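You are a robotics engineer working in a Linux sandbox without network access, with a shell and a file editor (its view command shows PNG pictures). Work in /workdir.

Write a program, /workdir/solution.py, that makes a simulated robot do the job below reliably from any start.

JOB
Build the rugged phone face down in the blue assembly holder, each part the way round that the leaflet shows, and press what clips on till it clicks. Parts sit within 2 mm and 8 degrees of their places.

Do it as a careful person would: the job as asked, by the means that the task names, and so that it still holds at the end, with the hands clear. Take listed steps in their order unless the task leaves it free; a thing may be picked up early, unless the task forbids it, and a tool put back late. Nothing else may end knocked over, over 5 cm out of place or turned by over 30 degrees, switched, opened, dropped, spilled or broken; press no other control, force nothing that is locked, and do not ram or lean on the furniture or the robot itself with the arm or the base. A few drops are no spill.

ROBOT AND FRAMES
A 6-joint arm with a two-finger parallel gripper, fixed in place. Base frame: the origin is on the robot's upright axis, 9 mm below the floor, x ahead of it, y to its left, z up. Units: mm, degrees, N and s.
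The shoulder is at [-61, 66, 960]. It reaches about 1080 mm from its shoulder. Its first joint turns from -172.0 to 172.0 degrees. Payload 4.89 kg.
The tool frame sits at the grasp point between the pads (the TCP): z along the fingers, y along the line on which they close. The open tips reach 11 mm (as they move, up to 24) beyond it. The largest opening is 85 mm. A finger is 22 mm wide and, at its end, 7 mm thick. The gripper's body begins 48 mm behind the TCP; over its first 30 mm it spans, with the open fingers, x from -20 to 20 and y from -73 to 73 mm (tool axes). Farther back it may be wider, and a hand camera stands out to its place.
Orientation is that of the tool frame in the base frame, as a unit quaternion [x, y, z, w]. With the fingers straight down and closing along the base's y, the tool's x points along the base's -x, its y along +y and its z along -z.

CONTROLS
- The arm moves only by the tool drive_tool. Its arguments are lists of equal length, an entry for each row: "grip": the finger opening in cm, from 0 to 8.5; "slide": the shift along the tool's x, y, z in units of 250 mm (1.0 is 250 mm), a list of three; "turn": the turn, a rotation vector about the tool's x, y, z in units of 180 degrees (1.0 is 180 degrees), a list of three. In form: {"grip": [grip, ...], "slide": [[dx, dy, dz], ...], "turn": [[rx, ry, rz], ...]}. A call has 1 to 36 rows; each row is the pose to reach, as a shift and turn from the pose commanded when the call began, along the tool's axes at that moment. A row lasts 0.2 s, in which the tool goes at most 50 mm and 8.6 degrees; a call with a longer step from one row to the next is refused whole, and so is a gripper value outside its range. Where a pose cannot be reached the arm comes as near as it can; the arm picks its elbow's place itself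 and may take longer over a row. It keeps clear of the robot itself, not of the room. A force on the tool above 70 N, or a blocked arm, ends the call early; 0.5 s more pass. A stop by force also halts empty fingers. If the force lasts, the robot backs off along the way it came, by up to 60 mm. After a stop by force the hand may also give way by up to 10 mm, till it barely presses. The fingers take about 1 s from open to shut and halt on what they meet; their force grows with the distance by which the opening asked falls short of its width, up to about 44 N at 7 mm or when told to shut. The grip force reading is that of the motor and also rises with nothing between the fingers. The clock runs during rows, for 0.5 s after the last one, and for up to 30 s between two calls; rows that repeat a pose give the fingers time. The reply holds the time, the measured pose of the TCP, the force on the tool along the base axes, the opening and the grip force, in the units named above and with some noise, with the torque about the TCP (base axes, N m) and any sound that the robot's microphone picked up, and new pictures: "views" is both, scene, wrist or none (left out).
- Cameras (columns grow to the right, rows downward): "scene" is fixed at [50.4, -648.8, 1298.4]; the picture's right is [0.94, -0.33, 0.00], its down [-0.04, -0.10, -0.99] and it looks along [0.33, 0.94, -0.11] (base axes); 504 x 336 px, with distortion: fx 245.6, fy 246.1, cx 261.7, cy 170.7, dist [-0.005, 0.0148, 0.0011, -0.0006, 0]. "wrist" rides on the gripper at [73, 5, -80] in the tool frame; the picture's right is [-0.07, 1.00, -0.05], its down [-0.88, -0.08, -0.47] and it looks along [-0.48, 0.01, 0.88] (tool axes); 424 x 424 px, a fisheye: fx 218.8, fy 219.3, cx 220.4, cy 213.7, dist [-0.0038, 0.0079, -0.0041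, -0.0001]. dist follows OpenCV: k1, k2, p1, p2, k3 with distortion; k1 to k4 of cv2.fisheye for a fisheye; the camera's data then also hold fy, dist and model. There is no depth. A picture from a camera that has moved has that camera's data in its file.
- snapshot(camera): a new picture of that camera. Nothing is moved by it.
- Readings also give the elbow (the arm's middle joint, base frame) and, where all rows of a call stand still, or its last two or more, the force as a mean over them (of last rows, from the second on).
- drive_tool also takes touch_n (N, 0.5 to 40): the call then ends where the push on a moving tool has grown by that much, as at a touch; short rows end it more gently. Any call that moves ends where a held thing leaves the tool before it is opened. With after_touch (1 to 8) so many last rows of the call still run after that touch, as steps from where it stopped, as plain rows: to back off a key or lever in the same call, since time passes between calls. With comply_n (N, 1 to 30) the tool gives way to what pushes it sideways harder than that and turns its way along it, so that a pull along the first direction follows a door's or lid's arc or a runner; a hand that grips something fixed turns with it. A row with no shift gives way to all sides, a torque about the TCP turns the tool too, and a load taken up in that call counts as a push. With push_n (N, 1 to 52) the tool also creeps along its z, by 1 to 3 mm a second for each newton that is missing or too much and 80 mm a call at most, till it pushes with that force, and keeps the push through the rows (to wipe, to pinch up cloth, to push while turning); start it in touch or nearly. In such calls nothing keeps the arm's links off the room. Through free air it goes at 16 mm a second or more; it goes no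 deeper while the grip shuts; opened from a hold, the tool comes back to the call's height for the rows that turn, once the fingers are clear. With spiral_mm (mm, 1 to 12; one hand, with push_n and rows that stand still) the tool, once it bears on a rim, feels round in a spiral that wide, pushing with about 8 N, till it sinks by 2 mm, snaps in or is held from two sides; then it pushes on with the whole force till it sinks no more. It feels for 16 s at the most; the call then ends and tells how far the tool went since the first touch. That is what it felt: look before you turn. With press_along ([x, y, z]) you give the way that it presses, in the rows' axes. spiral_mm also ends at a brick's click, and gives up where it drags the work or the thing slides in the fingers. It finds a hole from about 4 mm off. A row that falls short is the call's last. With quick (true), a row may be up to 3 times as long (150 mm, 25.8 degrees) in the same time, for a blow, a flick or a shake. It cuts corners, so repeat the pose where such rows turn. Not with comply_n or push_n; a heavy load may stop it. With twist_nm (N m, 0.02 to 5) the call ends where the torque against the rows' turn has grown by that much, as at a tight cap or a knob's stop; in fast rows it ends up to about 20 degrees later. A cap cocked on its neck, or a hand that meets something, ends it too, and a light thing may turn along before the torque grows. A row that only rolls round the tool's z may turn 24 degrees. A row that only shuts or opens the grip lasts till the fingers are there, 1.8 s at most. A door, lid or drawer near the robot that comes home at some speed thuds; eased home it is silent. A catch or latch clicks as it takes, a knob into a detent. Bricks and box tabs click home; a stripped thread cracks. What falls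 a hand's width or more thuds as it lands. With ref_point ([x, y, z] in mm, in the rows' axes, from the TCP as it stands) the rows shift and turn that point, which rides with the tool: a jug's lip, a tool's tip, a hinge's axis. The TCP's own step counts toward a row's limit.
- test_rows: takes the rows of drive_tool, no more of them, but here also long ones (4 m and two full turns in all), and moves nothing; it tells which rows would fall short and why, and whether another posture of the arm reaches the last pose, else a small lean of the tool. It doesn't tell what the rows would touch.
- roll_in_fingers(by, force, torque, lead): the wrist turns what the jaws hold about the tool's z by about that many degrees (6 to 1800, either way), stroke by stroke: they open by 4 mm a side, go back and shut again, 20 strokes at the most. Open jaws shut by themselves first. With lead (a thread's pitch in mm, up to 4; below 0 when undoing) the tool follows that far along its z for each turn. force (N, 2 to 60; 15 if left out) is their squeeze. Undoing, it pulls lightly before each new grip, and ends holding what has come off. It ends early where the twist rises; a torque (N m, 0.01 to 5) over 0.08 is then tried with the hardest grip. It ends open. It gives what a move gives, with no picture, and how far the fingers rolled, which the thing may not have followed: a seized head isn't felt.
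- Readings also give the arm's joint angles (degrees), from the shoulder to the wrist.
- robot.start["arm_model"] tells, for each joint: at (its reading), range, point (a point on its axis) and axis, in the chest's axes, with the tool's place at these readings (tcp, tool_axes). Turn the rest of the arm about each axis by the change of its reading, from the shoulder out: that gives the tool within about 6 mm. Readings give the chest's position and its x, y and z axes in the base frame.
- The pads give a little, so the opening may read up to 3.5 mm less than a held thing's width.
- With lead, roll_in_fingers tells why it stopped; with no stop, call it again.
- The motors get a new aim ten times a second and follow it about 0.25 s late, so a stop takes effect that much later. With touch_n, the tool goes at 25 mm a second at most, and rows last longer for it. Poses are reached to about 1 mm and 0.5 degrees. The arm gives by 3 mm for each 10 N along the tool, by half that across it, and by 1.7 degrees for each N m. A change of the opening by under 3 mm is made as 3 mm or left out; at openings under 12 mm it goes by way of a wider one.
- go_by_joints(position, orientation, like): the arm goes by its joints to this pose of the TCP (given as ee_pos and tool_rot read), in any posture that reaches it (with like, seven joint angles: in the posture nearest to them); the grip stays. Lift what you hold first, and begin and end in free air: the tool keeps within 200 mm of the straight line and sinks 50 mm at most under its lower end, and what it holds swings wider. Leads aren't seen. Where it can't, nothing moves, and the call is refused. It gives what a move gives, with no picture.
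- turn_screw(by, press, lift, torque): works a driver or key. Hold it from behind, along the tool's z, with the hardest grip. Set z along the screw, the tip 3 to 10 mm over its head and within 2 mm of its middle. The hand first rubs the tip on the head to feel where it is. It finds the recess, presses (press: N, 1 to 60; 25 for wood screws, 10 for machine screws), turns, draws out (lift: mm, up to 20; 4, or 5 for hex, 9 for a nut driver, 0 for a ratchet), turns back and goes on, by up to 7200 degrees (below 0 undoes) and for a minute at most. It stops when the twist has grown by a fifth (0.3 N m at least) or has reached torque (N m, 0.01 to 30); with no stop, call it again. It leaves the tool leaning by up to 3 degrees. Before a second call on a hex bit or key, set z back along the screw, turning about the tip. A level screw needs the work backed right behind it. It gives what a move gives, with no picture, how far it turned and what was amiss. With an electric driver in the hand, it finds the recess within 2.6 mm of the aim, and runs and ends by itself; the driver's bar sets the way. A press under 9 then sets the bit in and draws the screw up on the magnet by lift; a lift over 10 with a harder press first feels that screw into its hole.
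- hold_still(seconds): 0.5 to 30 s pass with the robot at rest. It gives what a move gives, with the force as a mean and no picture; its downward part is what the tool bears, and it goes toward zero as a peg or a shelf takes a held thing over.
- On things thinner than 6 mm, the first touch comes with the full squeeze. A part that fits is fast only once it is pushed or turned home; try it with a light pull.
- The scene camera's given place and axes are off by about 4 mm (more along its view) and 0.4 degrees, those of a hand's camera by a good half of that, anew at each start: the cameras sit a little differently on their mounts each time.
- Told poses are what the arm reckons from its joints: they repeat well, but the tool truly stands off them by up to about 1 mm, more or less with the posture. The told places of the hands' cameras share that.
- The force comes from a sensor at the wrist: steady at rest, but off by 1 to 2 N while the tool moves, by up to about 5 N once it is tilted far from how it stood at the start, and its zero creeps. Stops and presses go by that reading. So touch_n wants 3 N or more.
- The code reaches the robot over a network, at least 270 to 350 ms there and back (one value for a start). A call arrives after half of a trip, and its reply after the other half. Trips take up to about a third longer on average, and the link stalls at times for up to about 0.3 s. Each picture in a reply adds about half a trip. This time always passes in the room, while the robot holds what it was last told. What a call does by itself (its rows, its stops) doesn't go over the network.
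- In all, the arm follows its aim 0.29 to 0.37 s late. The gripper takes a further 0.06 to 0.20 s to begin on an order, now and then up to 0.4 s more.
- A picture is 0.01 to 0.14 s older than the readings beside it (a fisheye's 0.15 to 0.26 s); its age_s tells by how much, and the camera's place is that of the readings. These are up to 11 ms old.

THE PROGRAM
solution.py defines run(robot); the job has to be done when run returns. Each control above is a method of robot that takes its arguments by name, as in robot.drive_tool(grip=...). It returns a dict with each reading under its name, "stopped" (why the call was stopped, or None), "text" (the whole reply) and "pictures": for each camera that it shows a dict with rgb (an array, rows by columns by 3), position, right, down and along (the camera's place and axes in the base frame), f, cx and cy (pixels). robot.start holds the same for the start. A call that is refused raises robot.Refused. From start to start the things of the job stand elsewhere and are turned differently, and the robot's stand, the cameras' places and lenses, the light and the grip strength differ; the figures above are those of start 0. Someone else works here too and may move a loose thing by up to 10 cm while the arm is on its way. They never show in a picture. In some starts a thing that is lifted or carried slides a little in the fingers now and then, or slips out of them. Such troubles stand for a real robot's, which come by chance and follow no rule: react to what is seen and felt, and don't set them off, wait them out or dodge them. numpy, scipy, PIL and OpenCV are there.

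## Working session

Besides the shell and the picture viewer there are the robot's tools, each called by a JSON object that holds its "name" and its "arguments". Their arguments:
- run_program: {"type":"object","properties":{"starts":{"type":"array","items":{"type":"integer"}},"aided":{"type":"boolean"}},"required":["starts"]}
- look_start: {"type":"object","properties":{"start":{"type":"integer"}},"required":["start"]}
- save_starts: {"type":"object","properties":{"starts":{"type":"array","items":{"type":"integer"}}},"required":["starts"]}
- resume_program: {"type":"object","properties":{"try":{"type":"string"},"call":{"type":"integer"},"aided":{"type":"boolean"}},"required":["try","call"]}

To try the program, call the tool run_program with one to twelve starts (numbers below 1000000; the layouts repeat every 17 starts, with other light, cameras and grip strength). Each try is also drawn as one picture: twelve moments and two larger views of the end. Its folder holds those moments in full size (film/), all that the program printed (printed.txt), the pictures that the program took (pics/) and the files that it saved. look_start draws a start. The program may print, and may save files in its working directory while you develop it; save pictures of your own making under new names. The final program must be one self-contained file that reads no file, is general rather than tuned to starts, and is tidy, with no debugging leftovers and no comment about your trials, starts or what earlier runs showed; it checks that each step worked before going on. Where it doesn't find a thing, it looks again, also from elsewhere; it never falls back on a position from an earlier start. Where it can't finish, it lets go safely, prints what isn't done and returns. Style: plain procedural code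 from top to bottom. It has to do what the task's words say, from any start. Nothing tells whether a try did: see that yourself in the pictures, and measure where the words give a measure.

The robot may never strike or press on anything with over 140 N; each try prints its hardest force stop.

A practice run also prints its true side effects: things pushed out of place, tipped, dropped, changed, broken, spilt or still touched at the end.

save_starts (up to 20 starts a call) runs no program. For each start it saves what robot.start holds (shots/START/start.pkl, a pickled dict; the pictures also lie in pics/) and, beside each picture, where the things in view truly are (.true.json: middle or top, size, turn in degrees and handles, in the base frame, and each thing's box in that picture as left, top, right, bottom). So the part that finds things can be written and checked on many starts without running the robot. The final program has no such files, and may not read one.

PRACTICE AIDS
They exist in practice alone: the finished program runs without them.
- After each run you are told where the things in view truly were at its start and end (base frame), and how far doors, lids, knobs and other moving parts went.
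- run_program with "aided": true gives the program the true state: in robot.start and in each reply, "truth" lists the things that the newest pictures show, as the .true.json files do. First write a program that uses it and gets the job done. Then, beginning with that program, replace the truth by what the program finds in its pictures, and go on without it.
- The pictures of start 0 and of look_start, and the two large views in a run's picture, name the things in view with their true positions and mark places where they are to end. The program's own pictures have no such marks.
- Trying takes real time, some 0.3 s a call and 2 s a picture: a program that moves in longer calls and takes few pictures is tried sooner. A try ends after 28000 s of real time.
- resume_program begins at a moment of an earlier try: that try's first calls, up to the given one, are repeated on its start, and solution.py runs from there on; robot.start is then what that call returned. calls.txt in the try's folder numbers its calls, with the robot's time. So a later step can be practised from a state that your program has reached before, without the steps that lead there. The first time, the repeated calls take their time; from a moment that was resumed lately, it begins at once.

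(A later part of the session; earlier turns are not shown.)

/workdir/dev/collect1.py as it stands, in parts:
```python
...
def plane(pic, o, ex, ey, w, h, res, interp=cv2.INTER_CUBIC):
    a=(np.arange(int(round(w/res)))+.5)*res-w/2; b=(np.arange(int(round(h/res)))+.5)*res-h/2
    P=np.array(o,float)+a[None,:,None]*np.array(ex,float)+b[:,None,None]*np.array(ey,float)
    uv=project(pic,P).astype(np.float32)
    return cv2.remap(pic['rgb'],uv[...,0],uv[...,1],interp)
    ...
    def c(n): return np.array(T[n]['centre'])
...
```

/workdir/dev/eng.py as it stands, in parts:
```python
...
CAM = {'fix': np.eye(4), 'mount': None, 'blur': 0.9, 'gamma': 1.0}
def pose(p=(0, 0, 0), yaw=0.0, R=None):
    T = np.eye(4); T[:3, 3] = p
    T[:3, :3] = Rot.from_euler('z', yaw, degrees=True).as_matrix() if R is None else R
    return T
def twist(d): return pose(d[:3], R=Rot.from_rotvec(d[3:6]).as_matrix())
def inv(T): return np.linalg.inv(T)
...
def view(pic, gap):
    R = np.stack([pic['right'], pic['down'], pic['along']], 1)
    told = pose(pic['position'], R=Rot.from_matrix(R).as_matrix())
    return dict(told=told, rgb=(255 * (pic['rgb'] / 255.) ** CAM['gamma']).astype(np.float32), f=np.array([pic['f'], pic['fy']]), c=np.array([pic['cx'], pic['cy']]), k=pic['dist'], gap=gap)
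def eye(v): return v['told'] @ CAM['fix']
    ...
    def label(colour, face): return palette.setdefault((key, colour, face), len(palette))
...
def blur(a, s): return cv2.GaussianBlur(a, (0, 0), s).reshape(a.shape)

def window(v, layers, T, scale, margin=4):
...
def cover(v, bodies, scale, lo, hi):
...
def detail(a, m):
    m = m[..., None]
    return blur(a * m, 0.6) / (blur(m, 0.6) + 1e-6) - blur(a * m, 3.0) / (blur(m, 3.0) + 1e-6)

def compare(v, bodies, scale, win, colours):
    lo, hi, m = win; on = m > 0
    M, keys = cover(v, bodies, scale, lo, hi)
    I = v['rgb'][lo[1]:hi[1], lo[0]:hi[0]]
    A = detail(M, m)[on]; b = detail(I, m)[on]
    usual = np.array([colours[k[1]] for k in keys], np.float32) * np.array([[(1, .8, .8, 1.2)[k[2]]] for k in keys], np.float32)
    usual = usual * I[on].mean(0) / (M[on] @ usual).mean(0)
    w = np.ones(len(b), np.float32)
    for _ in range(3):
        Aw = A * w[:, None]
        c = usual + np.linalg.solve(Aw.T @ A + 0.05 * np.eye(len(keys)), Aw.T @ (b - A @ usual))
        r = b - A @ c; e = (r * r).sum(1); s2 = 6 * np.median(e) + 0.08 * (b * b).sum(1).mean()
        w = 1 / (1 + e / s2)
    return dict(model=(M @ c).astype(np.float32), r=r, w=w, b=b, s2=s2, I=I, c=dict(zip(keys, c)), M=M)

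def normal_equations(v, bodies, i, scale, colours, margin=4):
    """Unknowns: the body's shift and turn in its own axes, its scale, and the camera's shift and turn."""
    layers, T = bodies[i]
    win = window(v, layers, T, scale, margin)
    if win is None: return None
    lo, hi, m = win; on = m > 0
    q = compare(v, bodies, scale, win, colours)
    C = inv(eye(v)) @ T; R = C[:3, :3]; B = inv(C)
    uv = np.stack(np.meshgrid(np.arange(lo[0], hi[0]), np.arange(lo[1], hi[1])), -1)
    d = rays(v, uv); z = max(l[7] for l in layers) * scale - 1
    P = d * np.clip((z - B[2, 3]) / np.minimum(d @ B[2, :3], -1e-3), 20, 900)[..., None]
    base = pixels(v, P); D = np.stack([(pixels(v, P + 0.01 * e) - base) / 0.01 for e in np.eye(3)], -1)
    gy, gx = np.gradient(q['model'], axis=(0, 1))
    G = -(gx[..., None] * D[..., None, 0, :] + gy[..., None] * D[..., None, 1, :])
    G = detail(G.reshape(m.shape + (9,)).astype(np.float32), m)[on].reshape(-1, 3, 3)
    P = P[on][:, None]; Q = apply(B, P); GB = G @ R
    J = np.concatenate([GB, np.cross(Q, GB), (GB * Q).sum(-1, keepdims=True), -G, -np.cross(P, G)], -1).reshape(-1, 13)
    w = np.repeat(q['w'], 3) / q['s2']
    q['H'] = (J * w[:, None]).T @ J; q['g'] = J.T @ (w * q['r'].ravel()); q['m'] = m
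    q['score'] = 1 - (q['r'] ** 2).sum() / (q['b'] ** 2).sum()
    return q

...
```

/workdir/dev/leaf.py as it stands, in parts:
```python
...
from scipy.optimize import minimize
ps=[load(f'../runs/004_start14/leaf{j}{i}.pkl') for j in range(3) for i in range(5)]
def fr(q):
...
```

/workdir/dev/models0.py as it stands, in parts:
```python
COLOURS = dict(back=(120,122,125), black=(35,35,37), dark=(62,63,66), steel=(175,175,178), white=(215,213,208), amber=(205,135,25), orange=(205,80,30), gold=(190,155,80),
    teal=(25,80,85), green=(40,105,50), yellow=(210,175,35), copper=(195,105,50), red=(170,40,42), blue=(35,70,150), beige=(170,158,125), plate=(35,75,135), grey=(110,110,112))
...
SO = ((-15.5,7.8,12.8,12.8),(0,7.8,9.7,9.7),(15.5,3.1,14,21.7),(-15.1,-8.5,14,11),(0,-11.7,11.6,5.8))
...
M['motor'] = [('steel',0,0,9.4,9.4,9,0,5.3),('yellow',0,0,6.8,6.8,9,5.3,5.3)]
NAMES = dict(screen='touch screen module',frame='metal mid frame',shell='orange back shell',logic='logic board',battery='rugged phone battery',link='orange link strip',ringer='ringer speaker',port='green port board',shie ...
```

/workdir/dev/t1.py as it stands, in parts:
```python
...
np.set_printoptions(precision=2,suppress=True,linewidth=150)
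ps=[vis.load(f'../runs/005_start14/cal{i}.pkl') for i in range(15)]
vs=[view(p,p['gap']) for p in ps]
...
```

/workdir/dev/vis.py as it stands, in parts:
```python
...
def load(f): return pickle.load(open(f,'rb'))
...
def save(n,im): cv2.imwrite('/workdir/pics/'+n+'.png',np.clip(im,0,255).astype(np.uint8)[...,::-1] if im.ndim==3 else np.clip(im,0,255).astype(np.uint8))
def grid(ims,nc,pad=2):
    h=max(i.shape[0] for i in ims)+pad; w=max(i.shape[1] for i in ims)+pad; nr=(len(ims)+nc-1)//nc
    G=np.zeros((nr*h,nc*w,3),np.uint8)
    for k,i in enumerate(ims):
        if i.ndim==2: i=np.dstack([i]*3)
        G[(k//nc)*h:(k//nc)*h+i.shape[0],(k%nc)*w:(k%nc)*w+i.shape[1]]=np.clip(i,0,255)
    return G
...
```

```bash
cd /workdir/dev; cat > shapes.txt <<'EOF'
holder: [('plate',0,0,~100,~165,~5,-~10,0)] + [('steel',x*~42,y*~72,d,d,9,0,0) for x in PM for y in PM for d in [~7]] + [('white',x*~32.5,y*~41,~8,~16,1,0,~6) for x in PM for y in PM] + [('white',0,y*~68,~23,~8,1,0,~6) for y in PM] + [('label',-~42,~0.0,~5.5,~39,0,0,0)]
screen: [('black',0,0,~56,127,~7,~0.0,4),('steel',0,0,~50,~116.4,~3,4,4),('amber',0,-~20,~11,~43.6,1.5,4,4),('amber',0,-~42.5,~32.6,~21,1.5,4,4),('dark',0,-~44.7,~15.4,~5.9,0,4,4)]
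frame: [('steel',0,0,~56,127,~7,~0.0,5)] + [('dark',*p,5,~3.5) for p in ((-~15.4,~53.8,~8.8,~8.8,.3),(~0.0,~53.8,~15,~7.8,.3),(~15.4,~53.8,~10.1,~10.1,9),(~0.0,~30.1,~48.5,~33.2,.3),(~0.0,-~13.6,~45.3,~50.6,.3),(-~10.9,-~49,~24,~16.1,.3),(~13.2,-~49,~20,~16.1,.3))]
shell: [('orange',0,0,~56,127,~7,~0.0,9.3)] + [('black',x*~19.3,y*~53.9,d,d,9,9.3,~7.8) for x in PM for y in PM for d in [~9]] + [('black',-~6.7,~37.8,~35,~18.8,~2,9.3,~7.8)] + [('grey',x,~37.8,d,d,9,z,z) for x,d in ((-~15.4,~10.5),(~0.0,~8)) for z in [~7.8]] + [('dark',0,~13.6-~67.8*i/10,~38.6,~2.4,9,9.3,9.3) for i in range(9)]
logic: (lambda SO: [('teal',0,0,~48,~32.7,1,~0.0,~1.5)] + [('gold',x,y,w+e,h+e,.5,1.5,2.9) for x,y,w,h in SO for e in [~1.8]] + [('dark',x,y,w,h,.2,2.9,~1.6) for x,y,w,h in SO])(((-~15.5,~7.8,~12.8,~12.8),(~0.0,~7.8,~9.7,~9.7),(~15.5,~3.1,~14,~21.7),(-~15.1,-~8.5,~14,~11),(~0.0,-~11.7,~11.6,~5.8)))
battery: [('black',0,0,~44.4,~50,1,~0.0,6),('yellow',0,~20.8,~43.6,~7.6,.3,6,6),('grey',0,~10.3,~26,~4.5,0,6,6)]
link: [('black',~1.5,~32,~11,~5.2,.3,~0.0,~4.5),('white',-2.7,-32.4,~8.6,~4.6,.3,~0.0,4.8),('amber',-~0.6,-~24.2,~8.2,~11.8,0,~4.2,~4.8,~3.56/10),('amber',~1.5,~6.1,~8.2,~48.8,0,~4.2,~4.8)]
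ringer: [('black',0,0,~19.3,~15.3,~1.5,~0.0,5.8),('steel',0,0,~16.3,~12.6,1,5.8,5.8)] + [('dark',~6.3/3*i,0,1,~10.5,.4,5.8,5.8) for i in range(-3,4)]
port: [('green',0,0,~23.3,~15.4,1,~0.0,~2.5),('gold',~7,~3.4,~8.7,~5,.3,2.5,~3),('white',-~1.9,-~4.3,~8.1,~6.8,.5,~2.5,5.6)]
shield: [('copper',0,0,~13.4,~21.2,~1,~0.0,5)] + [('dark',x*~3.4,y*~6.8,1.2,1.2,9,5,5) for x in PM for y in PM]
guard: [('dark',0,0,~34.6,~18.3,~2.5,~0.0,~4.5)] + [(c,x*~7.8,0,d,d,9,z,5) for c,d,z in (('white',~12.8,~4.5),('black',~9.6,5)) for x in PM]
ear: [('black',0,0,~14.3,~7.2,~1.5,~0.0,5.2),('gold',0,0,~11.5,~4.8,~1.2,5.2,5.2)]
selfie: [('red',0,0,d,d,~0.8,~0.0,~4.5) for d in [~8.2]] + [(c,0,0,d,d,9,z,6) for c,d,z in (('white',~7.4,~4.5),('black',~5.3,6))]
wide: [('blue',0,0,d,d,~0.8,~0.0,~4.5) for d in [~9.2]] + [(c,0,0,d,d,9,z,6) for c,d,z in (('steel',~8.3,~4.5),('black',~6,6))]
large: [('beige',0,0,d,d,~0.8,~0.0,~4.5) for d in [~12.2]] + [(c,0,0,d,d,9,z,6) for c,d,z in (('white',~11,~4.5),('black',~8,6))]
reader: [('white',0,0,~13.4,~10.5,.5,~0.0,5)] + [('gold',x*~3.4,y*~2.1,~2.4,~3,.2,5,5) for x in (-1,0,1) for y in PM]
bumper: [('black',0,0,d,d,9,~0.0,5.5) for d in [~8.3]]
motor: [(c,0,0,d,d,9,z,5.3) for c,d,z in (('steel',~9.4,~0.0),('yellow',~6.8,5.3))]
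EOF
cat > shp.py <<'EOF'
import re
from models0 import COLOURS, NAMES
COLOURS['label']=(130,150,180)
PAT=re.compile(r'~(-?[0-9.]+)')
SRC=dict(l.strip().split(': ',1) for l in open('/workdir/dev/shapes.txt'))
VAL={n:[float(x) for x in PAT.findall(s)] for n,s in SRC.items()}
def text(n,val,fmt='(%.4f)'):
    it=iter(val); return PAT.sub(lambda m:fmt%next(it),SRC[n])
def build(n,val=None): return eval(text(n,VAL[n] if val is None else val),{'PM':(-1,1)})
def store(): open('/workdir/dev/shapes.txt','w').write(''.join(f"{n}: {text(n,VAL[n],'~%.2f')}\n" for n in SRC))
M={n:build(n) for n in SRC}
EOF
cat > bundle.py <<'EOF'
import os; os.environ['OMP_NUM_THREADS']=os.environ['OPENBLAS_NUM_THREADS']='1'
from eng import *; from shp import *; import vis, time, sys, glob, pickle
cv2.setNumThreads(1)
np.set_printoptions(precision=2,suppress=True,linewidth=170)
SETS={int(d.split('start')[1]):[d] for d in glob.glob('../runs/00[78]_*')}; SETS[14]=['../runs/004_start14','../runs/005_start14']
def loadset(k):
    fs=[f for d in SETS[k] for f in sorted(glob.glob(d+'/c*.pkl'))]
    ps=[vis.load(f) for f in fs]; vs=[view(p,p['gap']) for p in ps]
    ms=[inv(pose(p['p'],R=p['R']))@v['told'] for p,v in zip(ps,vs)]
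    CAM['mount']=pose(np.mean([m[:3,3] for m in ms],0),R=Rot.from_matrix([m[:3,:3] for m in ms]).mean().as_matrix())
    return ps,vs
def good(vs,n,T,s):
    out=[]
    for v in vs:
        d=eye(v)[:3,3]-T[:3,3]; w=window(v,M[n],T,s)
        if w is None or np.linalg.norm(d)>190 or d[2]<.55*np.linalg.norm(d): continue
        if w[2].mean()>(.25 if n in('link',) else .42): out.append((np.linalg.norm(d),len(out),v))
    return [v for _,_,v in sorted(out)][:8]
def joint(vs,B,s,rounds=5):
    for _ in range(rounds):
        N=7+4*len(B); H=np.eye(N)*1e-3; g=np.zeros(N); sc=[]
        for i,(n,T) in enumerate(B):
            ix=[7+4*i+j for j in range(4)]+list(range(7)); fr=[0,1,2,5,6,7,8,9,10,11,12]; o=[]
            for v in good(vs,n,T,s):
                q=normal_equations(v,[(M[n],T)],0,s,COLOURS); o.append(q['score'])
                w=1 if n in('holder','screen','frame','shell') else .01
                H[np.ix_(ix,ix)]+=w*q['H'][np.ix_(fr,fr)]; g[ix]+=w*q['g'][fr]
            if n in('bumper','motor'): H[ix[3],ix[3]]+=1e6
            sc.append(np.mean(o) if o else 0)
        d=np.linalg.solve(H,g); s*=1+d[0]; CAM['fix']=CAM['fix']@twist(d[1:7])
        B=[(n,T@twist([*d[7+4*i:10+4*i],0,0,d[10+4*i]])) for i,(n,T) in enumerate(B)]
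    return B,s,np.array(sc)
def first(k):
    ps,vs=loadset(k); CAM['fix']=np.eye(4); back={v:n for n,v in NAMES.items()}
    TT={(t['name'],tuple(t['centre'])):t for p in ps for t in p['truth'] if t['name'] in back}
    B=[(back[t['name']],pose((*t['centre'][:2],t['foot_top_z'][0]),t['yaw'])) for t in TT.values()]
    fr=[t for t in TT.values() if t['name']=='metal mid frame'][0]; s=fr['size'][1]/127
    v=ps[0] if k!=14 else ps[6]; z=fr['foot_top_z'][0]-2
    p=vis.load(SETS[k][0]+'/mid_holder.pkl') if k!=14 else vis.load('../runs/003_start14/over1.pkl'); c=p['position']
    im=vis.plane(p,(c[0],c[1],z),(1,0,0),(0,1,0),300,300,1).astype(float)
    cs=cv2.findContours((im[...,2]>1.5*im[...,0]+5).astype(np.uint8),0,1)[0]; (u,w),wh,a=cv2.minAreaRect(max(cs,key=cv2.contourArea))
    B.append(('holder',pose((c[0]+u-150,c[1]+w-150,z),(a+45)%90-135))); B0=list(B)
    big=[b for b in B if b[0] in('holder','screen','frame','shell')]; rest=[b for b in B if b[0] not in('holder','screen','frame','shell')]; B0=big+rest
    CAM['blur']=3; big,s,sc=joint([dict(v,rgb=blur(v['rgb'],3)) for v in vs],big,s,6)
    CAM['blur']=1.5; B,s,sc=joint([dict(v,rgb=blur(v['rgb'],1.3)) for v in vs],big+rest,s,3)
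    CAM['blur']=.75; B,s,sc=joint(vs,B,s,3)
    return report(k,B,s,sc,B0)
def again(k):
    ps,vs=loadset(k); st=pickle.load(open(f'state{k}.pk','rb')); CAM['fix']=st['fix']; CAM['blur']=.75
    return report(k,*joint(vs,st['B'],st['s'],2),st['B0'])
def report(k,B,s,sc,B0):
    pickle.dump(dict(B=B,s=s,fix=CAM['fix'],B0=B0,sc=sc,mount=CAM['mount']),open(f'state{k}.pk','wb'))
    e=np.array([T[:3,3]-U[:3,3] for (n,T),(_,U) in zip(B,B0) if n!='holder'])
    return f"{k} s {s:.4f} fix {CAM['fix'][:3,3]} {Rot.from_matrix(CAM['fix'][:3,:3]).as_rotvec(degrees=True)} err {np.median(e,0)} sd {e.std(0)} score {np.median(sc):.3f} min {sc.min():.2f} {B[sc.argmin()][0]}"
def shape_eq(v,n,bodies,i,s,Ms):
    q=normal_equations(v,bodies,i,s,COLOURS); lo,hi,m=window(v,M[n],bodies[i][1],s); on=m>0
    def img(L,T):
        b=list(bodies); b[i]=(L,T); A,keys=cover(v,b,s,lo,hi); return (A@np.array([q['c'].get(k,q['c'].get(k[:2]+(0,),np.zeros(3)+100)) for k in keys])).astype(np.float32)
    T=bodies[i][1]
    J=[detail(img(a,T)-img(b,T),m)[on].ravel()/.5 for a,b in Ms]+[detail(img(M[n],T@twist(.25*e))-img(M[n],T@twist(-.25*e)),m)[on].ravel()/.5 for e in np.eye(6)[:3]]
    J=np.array(J).T; w=np.repeat(q['w'],3)/q['s2']
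    return (J*w[:,None]).T@J, J.T@(w*q['r'].ravel())
def variants(n):
    v0=np.array(VAL[n]); return [(build(n,v0+.25*e),build(n,v0-.25*e)) for e in np.eye(len(v0))]
def shapes(k):
    ps,vs=loadset(k); st=pickle.load(open(f'state{k}.pk','rb')); CAM['fix']=st['fix']; CAM['blur']=.75; out=[]
    for (n,T),sc in zip(st['B'],st['sc']):
        if sc<.6: continue
        Ms=variants(n); E=[shape_eq(v,n,[(M[n],T)],0,st['s'],Ms) for v in good(vs,n,T,st['s'])[:5]]
        H=sum(e[0] for e in E); g=sum(e[1] for e in E); K=H[:-3,-3:]@np.linalg.inv(H[-3:,-3:]+1e-3*np.eye(3))
        out.append((n,H[:-3,:-3]-K@H[-3:,:-3],g[:-3]-K@g[-3:]))
    return out
if __name__=='__main__':
    from multiprocessing import Pool
    ks=sorted(SETS)
    if sys.argv[1]=='shapes':
        R=sum(Pool(2).map(shapes,[14,1,2,13,8,31]),[])
        for n in SRC:
            H=sum(r[1] for r in R if r[0]==n); g=sum(r[2] for r in R if r[0]==n)
            VAL[n]=np.array(VAL[n])+np.clip(np.linalg.solve(H+1*np.eye(len(g)),g),-1,1)
        store()
    else: print('\n'.join(Pool(2).map(globals()[sys.argv[1]],ks)))
EOF
time python3 bundle.py first; time python3 bundle.py shapes
```

```text
0 s 1.0339 fix [-0.3   1.33 -2.58] [-0.3  -0.21  0.03] err [ 0.35 -0.06 -1.93] sd [0.26 0.39 0.79] score 0.845 min 0.37 holder
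1 s 1.0122 fix [-1.82  0.76 -1.27] [-0.17 -0.23 -0.01] err [ 0.55  0.01 -1.13] sd [0.46 0.44 0.69] score 0.708 min 0.00 logic
2 s 1.0021 fix [-0.01  1.55  1.51] [ 0.31  0.16 -0.12] err [0. 0. 0.] sd [0.6  0.83 0.94] score 0.220 min 0.00 screen
5 s 0.9762 fix [-0.21  0.26 -0.79] [0.02 0.04 0.16] err [ 0.02  0.67 -0.98] sd [0.31 0.44 0.43] score 0.803 min 0.00 logic
7 s 1.0011 fix [ 1.32 -0.34  1.73] [0.02 0.09 0.04] err [ 0.32 -0.23 -0.27] sd [0.67 0.71 0.8 ] score 0.792 min 0.48 holder
8 s 1.0281 fix [-0.27  1.45  1.64] [ 0.01 -0.03  0.08] err [-0.09  0.39 -0.05] sd [0.38 0.38 0.71] score 0.750 min 0.44 holder
10 s 1.0180 fix [-0.54  1.13 -0.72] [-0.05 -0.12 -0.1 ] err [ 0.05 -0.6  -1.3 ] sd [0.3  0.54 0.68] score 0.833 min 0.51 holder
13 s 0.9757 fix [-1.02  0.46  2.33] [-0.13  0.09 -0.13] err [0.28 0.   0.3 ] sd [0.35 0.49 0.92] score 0.654 min 0.00 battery
14 s 0.9556 fix [-1.74  1.32 -3.35] [-0.07  0.14 -0.2 ] err [-0.46 -0.46 -0.29] sd [0.28 0.33 0.25] score 0.799 min 0.19 holder
16 s 0.9916 fix [-0.13  0.24 -0.6 ] [-0.13  0.02 -0.02] err [ 0.2  -0.78 -1.28] sd [0.43 0.46 0.6 ] score 0.764 min 0.43 holder
18 s 1.0168 fix [-2.43 -1.   -3.06] [-0.12 -0.32  0.05] err [ 0.11  0.25 -0.22] sd [0.35 0.23 0.41] score 0.675 min 0.00 screen
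31 s 0.9620 fix [ 0.42  2.25 -2.08] [-0.07 -0.18  0.22] err [-0.3   0.42  0.05] sd [0.27 0.36 0.42] score 0.733 min 0.48 holder
real	0m44.702s
user	1m23.330s
sys	0m4.247s
Traceback (most recent call last):
  File "/workdir/dev/bundle.py", line 80, in <module>
    VAL[n]=np.array(VAL[n])+np.clip(np.linalg.solve(H+1*np.eye(len(g)),g),-1,1)
                                                               ~~~^^^
TypeError: object of type 'int' has no len()

real	0m8.496s
user	0m15.035s
sys	0m0.202s
```

```bash
cd /workdir/dev; sed -i 's/if sc<.6: continue/if sc<(.15 if n=="holder" else .6): continue/; s/if w\[2\].mean()>(.25 if n in(.link.,) else .42)/if w[2].sum()>.85*window(dict(v,open=np.ones((424,424),np.uint8)),M[n],T,s)[2].sum()/' bundle.py
cat > showfit.py <<'EOF'
from bundle import *
k=int(sys.argv[1]); ps,vs=loadset(k); st=pickle.load(open(f'state{k}.pk','rb')); CAM['fix']=st['fix']; CAM['blur']=.75; ims=[]
size=int(sys.argv[3]); nv=int(sys.argv[4]); seen=set()
for n,T in st['B']:
    if n in sys.argv[2].split(',') and n not in seen:
        seen.add(n)
        for v in good(vs,n,T,st['s'])[:nv]:
            q=normal_equations(v,[(M[n],T)],0,st['s'],COLOURS); on=q['m']>0
            mo=q['model']-q['model'][on].mean(0)+q['I'][on].mean(0)
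            im=np.hstack([q['I'],mo*q['m'][...,None]]); f=size/max(im.shape[1],im.shape[0]*2)
            ims.append(vis.label(cv2.resize(im,None,fx=f,fy=f,interpolation=cv2.INTER_CUBIC),'%s %.2f'%(n,q['score'])))
vis.save('a',vis.grid(ims,1500//size))
EOF
python3 showfit.py 31 holder 740 4
```

```text
(no output)
```

View /workdir/pics/a.png

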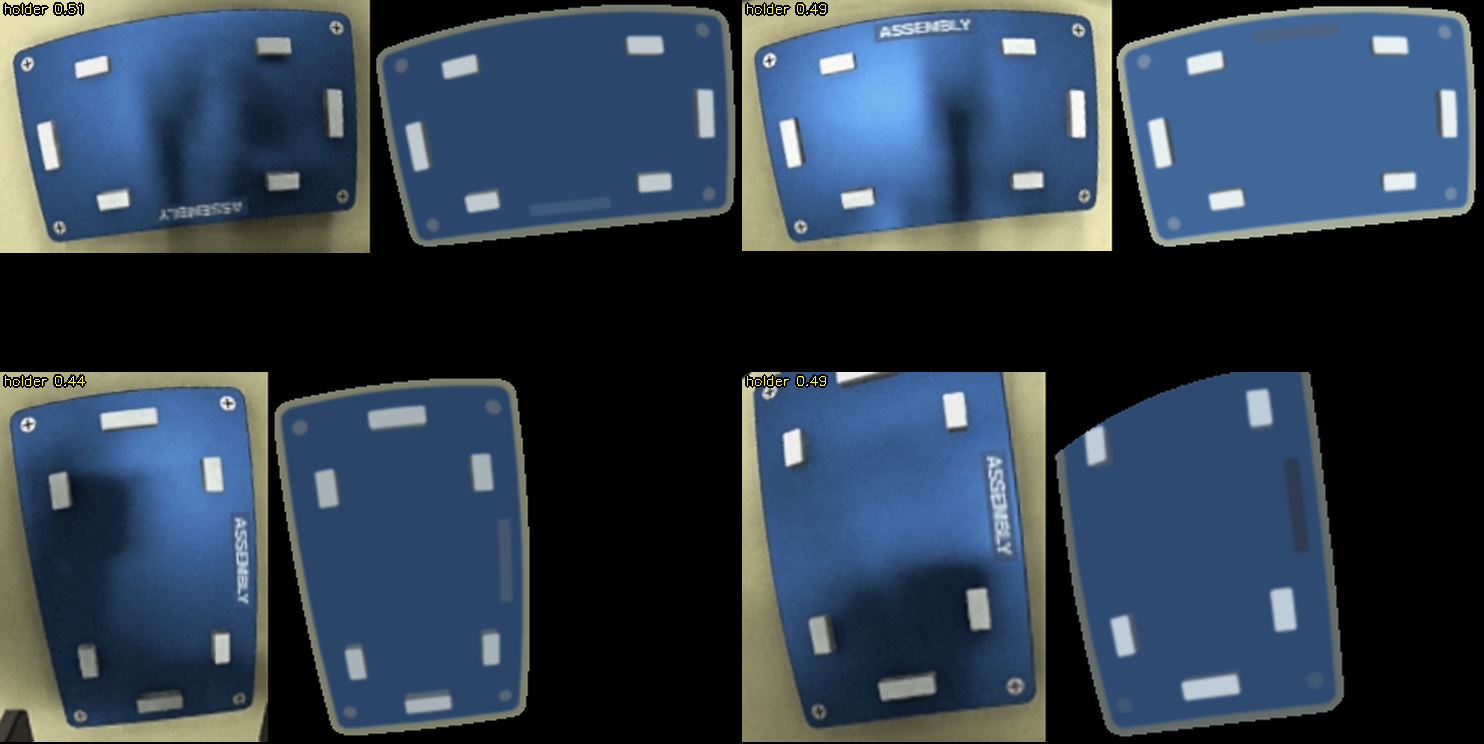

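```bash
cd /workdir/dev; python3 - <<'EOF'
s=open('eng.py').read()
old=s[s.index("    w = np.ones(len(b), np.float32)"):s.index("def normal_equations")]
new='''    w = np.ones(len(b), np.float32); gain = np.ones((len(b), 1), np.float32); sums = np.zeros(m.shape + (2,), np.float32)
    for _ in range(3):
        Ag = A * gain; Aw = Ag * w[:, None]
        c = usual + np.linalg.solve(Aw.T @ Ag + 0.05 * np.eye(len(keys)), Aw.T @ (b - Ag @ usual))
        p = A @ c
        sums[on] = np.stack([(p * b).sum(1), (p * p).sum(1)], 1); local = blur(sums, 7)[on] + 0.15 * sums[on][:, 1].mean() + 1e-6
        gain = np.clip(local[:, :1] / local[:, 1:], 0.4, 1.8)
        r = b - gain * p; e = (r * r).sum(1); s2 = 6 * np.median(e) + 0.15 * (b * b).sum(1).mean()
        w = 1 / (1 + e / s2)
    return dict(model=(M @ c).astype(np.float32), r=r, w=w, b=b, s2=s2, I=I, c=dict(zip(keys, c)), M=M, gain=gain)

'''
s=s.replace(old,new).replace("m)[on].reshape(-1, 3, 3)","m)[on].reshape(-1, 3, 3) * q['gain'][..., None]")
open('eng.py','w').write(s)
s=open('bundle.py').read()
s=s.replace("J=np.array(J).T;","J=np.array(J).T*np.repeat(q['gain'],3,0);").replace("[14,1,2,13,8,31]","[14,0,7,16,8,31]")
open('bundle.py','w').write(s)
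s=open('shapes.txt').read()
s=s.replace("~100,~165","~100,~163").replace("x*~42,y*~72","x*~42.5,y*~74").replace("-~42,~0.0,~5.5,~39","-~44,~0.0,~5.5,~39").replace("for d in [~7]] +","for d in [~7]] + [('grey',x*~42.5,y*~74,3,3,9,0,0) for x in PM for y in PM] +")
open('shapes.txt','w').write(s)
EOF
python3 bundle.py first >/dev/null; for i in 1 2 3 4 5; do python3 bundle.py shapes; python3 bundle.py shapes; python3 bundle.py again > o.txt; done; cat o.txt; cat shapes.txt
```

```text
0 s 1.0378 fix [-0.58  1.88 -3.77] [-0.31 -0.13  0.08] err [ 0.28  0.01 -0.72] sd [0.22 0.31 0.27] score 0.899 min 0.73 battery
1 s 1.0181 fix [-2.23  0.66 -2.31] [-0.28 -0.12  0.01] err [ 0.34 -0.12 -0.38] sd [0.46 0.51 0.41] score 0.766 min 0.00 screen
2 s 1.0051 fix [-0.16  0.89  1.66] [0.11 0.1  0.07] err [0. 0. 0.] sd [0.49 0.68 0.7 ] score 0.270 min 0.00 screen
5 s 0.9790 fix [-0.23  0.38 -0.66] [0.08 0.02 0.18] err [ 0.03  0.61 -1.06] sd [0.3  0.38 0.46] score 0.852 min 0.00 logic
7 s 1.0038 fix [ 1.27 -0.77  1.82] [-0.12  0.09  0.09] err [ 0.32 -0.24 -0.43] sd [0.37 0.32 0.35] score 0.836 min 0.73 battery
8 s 1.0329 fix [-0.16  1.14  1.52] [-0.09 -0.08  0.09] err [-0.21  0.47 -0.23] sd [0.24 0.26 0.48] score 0.805 min 0.61 battery
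10 s 1.0213 fix [-0.6   1.42 -1.15] [-0.01 -0.11 -0.1 ] err [ 0.05 -0.53 -0.85] sd [0.3  0.39 0.42] score 0.863 min 0.00 logic
13 s 0.9771 fix [-1.19  0.22  2.75] [-0.17  0.13 -0.09] err [0.22 0.02 0.  ] sd [0.37 0.27 0.44] score 0.760 min 0.00 battery
14 s 0.9599 fix [-1.85  1.21 -3.34] [-0.1   0.15 -0.17] err [-0.41 -0.43 -0.46] sd [0.27 0.33 0.28] score 0.858 min 0.71 motor
16 s 0.9938 fix [-0.37  0.55 -1.31] [-0.05  0.03 -0.  ] err [-0.14 -1.14 -0.61] sd [0.44 0.37 0.4 ] score 0.855 min 0.70 battery
18 s 1.0199 fix [-2.59 -1.26 -3.56] [-0.22 -0.25  0.  ] err [ 0.    0.05 -0.2 ] sd [0.3  0.19 0.33] score 0.776 min 0.00 screen
31 s 0.9626 fix [ 0.21  2.15 -2.26] [-0.13 -0.1   0.23] err [-0.22  0.47  0.31] sd [0.27 0.34 0.45] score 0.803 min 0.75 selfie
holder: [('plate',0,0,~103.31,~164.39,~6.21,-~10.00,0)] + [('steel',x*~43.44,y*~74.30,d,d,9,0,0) for x in PM for y in PM for d in [~6.90]] + [('grey',x*~43.36,y*~74.32,3,3,9,0,0) for x in PM for y in PM] + [('white',x*~32.10,y*~40.35,~7.30,~15.05,1,0,~6.03) for x in PM for y in PM] + [('white',0,y*~67.62,~22.78,~7.31,1,0,~6.09) for y in PM] + [('label',-~44.37,~-0.21,~5.20,~39.37,0,0,0)]
screen: [('black',0,0,~55.49,127,~7.03,~-1.73,4),('steel',0,0,~49.20,~115.57,~2.90,4,4),('amber',0,-~20.17,~11.19,~43.72,1.5,4,4),('amber',0,-~42.27,~32.29,~20.67,1.5,4,4),('dark',0,-~44.24,~15.07,~5.40,0,4,4)]
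frame: [('steel',0,0,~55.56,127,~7.13,~-4.15,5)] + [('dark',*p,5,~3.32) for p in ((-~15.34,~53.84,~9.24,~9.30,.3),(~0.01,~53.87,~15.14,~8.32,.3),(~15.40,~53.85,~10.31,~10.30,9),(~0.05,~30.27,~48.78,~33.49,.3),(~0.03,-~13.53,~44.94,~51.00,.3),(-~11.02,-~49.10,~23.78,~16.15,.3),(~12.98,-~49.06,~19.97,~16.12,.3))]
shell: [('orange',0,0,~55.47,127,~7.08,~-5.19,9.3)] + [('black',x*~19.27,y*~53.90,d,d,9,9.3,~7.06) for x in PM for y in PM for d in [~9.38]] + [('black',-~6.67,~38.01,~35.34,~19.01,~2.73,9.3,~6.67)] + [('grey',x,~38.09,d,d,9,z,z) for x,d in ((-~14.29,~7.70),(~0.01,~7.57)) for z in [~7.05]] + [('dark',0,~13.56-~67.65*i/10,~38.38,~2.30,9,9.3,9.3) for i in range(9)]
logic: (lambda SO: [('teal',0,0,~48.55,~32.90,1,~-2.80,~1.83)] + [('gold',x,y,w+e,h+e,.5,1.5,2.9) for x,y,w,h in SO for e in [~1.71]] + [('dark',x,y,w,h,.2,2.9,~0.84) for x,y,w,h in SO])(((-~15.35,~7.67,~12.94,~12.87),(~0.03,~7.68,~10.01,~10.07),(~15.54,~2.91,~13.90,~21.56),(-~14.91,-~8.61,~13.75,~11.07),(~0.01,-~11.60,~11.88,~6.14)))
battery: [('black',0,0,~43.89,~49.90,1,~-0.64,6),('yellow',0,~20.64,~42.96,~7.58,.3,6,6),('grey',0,~9.94,~25.78,~4.12,0,6,6)]
link: [('black',~1.47,~31.80,~11.46,~5.09,.3,~-1.53,~5.44),('white',-2.7,-32.4,~8.35,~4.30,.3,~-6.00,4.8),('amber',-~0.52,-~24.09,~7.83,~11.33,0,~2.87,~5.01,~3.62/10),('amber',~1.53,~5.58,~7.74,~48.62,0,~3.86,~5.17)]
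ringer: [('black',0,0,~19.00,~15.14,~1.39,~0.47,5.8),('steel',0,0,~16.44,~12.57,1,5.8,5.8)] + [('dark',~6.37/3*i,0,1,~9.98,.4,5.8,5.8) for i in range(-3,4)]
port: [('green',0,0,~23.09,~15.58,1,~-4.06,~3.02),('gold',~6.75,~3.78,~8.77,~5.01,.3,2.5,~3.75),('white',-~2.88,-~4.04,~7.54,~6.06,.5,~3.76,5.6)]
shield: [('copper',0,0,~13.35,~21.02,~0.40,~-0.58,5)] + [('dark',x*~3.36,y*~6.75,1.2,1.2,9,5,5) for x in PM for y in PM]
guard: [('dark',0,0,~34.48,~18.14,~2.83,~0.34,~3.95)] + [(c,x*~7.69,0,d,d,9,z,5) for c,d,z in (('white',~12.41,~3.33),('black',~9.73,5)) for x in PM]
ear: [('black',0,0,~14.33,~7.51,~1.34,~0.50,5.2),('gold',0,0,~11.78,~5.22,~1.63,5.2,5.2)]
selfie: [('red',0,0,d,d,~0.94,~-0.02,~4.92) for d in [~8.81]] + [(c,0,0,d,d,9,z,6) for c,d,z in (('white',~7.96,~5.03),('black',~5.94,6))]
wide: [('blue',0,0,d,d,~1.22,~-0.88,~4.65) for d in [~9.96]] + [(c,0,0,d,d,9,z,6) for c,d,z in (('steel',~8.84,~4.61),('black',~6.50,6))]
large: [('beige',0,0,d,d,~0.36,~-1.08,~4.93) for d in [~12.34]] + [(c,0,0,d,d,9,z,6) for c,d,z in (('white',~11.36,~4.38),('black',~8.57,6))]
reader: [('white',0,0,~13.17,~10.37,.5,~1.80,5)] + [('gold',x*~3.30,y*~2.02,~2.36,~3.16,.2,5,5) for x in (-1,0,1) for y in PM]
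bumper: [('black',0,0,d,d,9,~1.09,5.5) for d in [~8.61]]
motor: [(c,0,0,d,d,9,z,5.3) for c,d,z in (('steel',~9.34,~-6.72),('yellow',~6.29,5.3))]
```

```bash
cd /workdir/dev; cat > t2.py <<'EOF'
from bundle import *
import json
D={}
for k in SETS:
    st=pickle.load(open(f'state{k}.pk','rb')); s=st['s']
    TT={t['name']:t for d in SETS[k] for f in glob.glob(d+'/*.pkl') for t in vis.load(f)['truth']}
    zb=np.median([T[2,3] for (n,T),c in zip(st['B'],st['sc']) if n=='holder'])
    for n in NAMES:
        if NAMES[n] in TT: t=TT[NAMES[n]]; D.setdefault(n,[]).append((*((np.array(t['size'])-.5)/s),*((np.array(t['size'])+.5)/s),np.diff(t['foot_top_z'])[0]/s, np.median([(T[2,3]-zb)/s+max(l[7] for l in M[n]) for (m,T),c in zip(st['B'],st['sc']) if m==n and c>.6] or [np.nan]),(t['foot_top_z'][0]-TT['module board']['foot_top_z'][0])/s))
for n,a in D.items():
    a=np.array(a); print(n.ljust(8),a[:,:3].max(0),a[:,3:6].min(0),'h %.2f top over holder %.2f sd %.2f foot over table %.2f'%(a[:,6].mean(),np.nanmedian(a[:,7]),np.nanstd(a[:,7]),a[:,8].mean()))
EOF
python3 t2.py
```

```text
screen   [ 55.78 127.01   3.65] [ 55.85 126.98   4.34] h 3.91 top over holder 6.87 sd 0.15 foot over table 12.49
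frame    [ 55.78 127.01   4.69] [ 55.85 126.98   5.3 ] h 4.91 top over holder 7.30 sd 0.32 foot over table 12.49
shell    [ 55.78 127.01   9.33] [ 55.85 126.98   9.45] h 9.07 top over holder 12.21 sd 0.22 foot over table 12.99
logic    [47.92 32.7   2.6 ] [48.26 32.72  3.37] h 2.75 top over holder 5.61 sd 0.52 foot over table 12.49
battery  [44.28 49.86  5.73] [44.33 50.25  6.26] h 5.83 top over holder 8.78 sd 0.35 foot over table 12.49
link     [14.43 69.27  4.69] [14.44 69.86  5.3 ] h 4.91 top over holder 7.89 sd 0.59 foot over table 12.49
ringer   [19.27 15.22  5.73] [19.4  15.42  6.26] h 6.00 top over holder 8.94 sd 0.43 foot over table 12.91
port     [23.08 15.22  5.53] [23.37 15.42  5.62] h 5.92 top over holder 8.95 sd 0.60 foot over table 12.91
shield   [13.45 21.12  4.69] [13.58 21.3   5.3 ] h 5.00 top over holder 8.24 sd 0.60 foot over table 12.91
guard    [34.37 18.23  4.69] [34.72 18.41  5.3 ] h 5.00 top over holder 8.39 sd 0.61 foot over table 12.91
ear      [14.43  7.68  4.69] [14.44  7.79  5.3 ] h 5.75 top over holder 8.34 sd 0.63 foot over table 12.91
selfie   [8.55 8.55 5.73] [8.68 8.68 6.26] h 6.00 top over holder 9.27 sd 0.61 foot over table 12.91
wide     [9.56 9.56 5.73] [9.7  9.7  6.26] h 6.08 top over holder 9.61 sd 0.52 foot over table 12.91
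large    [12.45 12.45  5.73] [12.58 12.58  6.26] h 6.08 top over holder 9.48 sd 0.57 foot over table 12.91
reader   [13.45 10.57  4.69] [13.58 10.73  5.3 ] h 5.00 top over holder 8.42 sd 0.58 foot over table 12.91
bumper   [8.55 8.55 5.32] [8.68 8.68 5.39] h 5.75 top over holder 8.08 sd 0.47 foot over table 12.91
motor    [9.56 9.56 4.69] [9.7 9.7 5.3] h 5.75 top over holder 8.93 sd 0.73 foot over table 12.91
```

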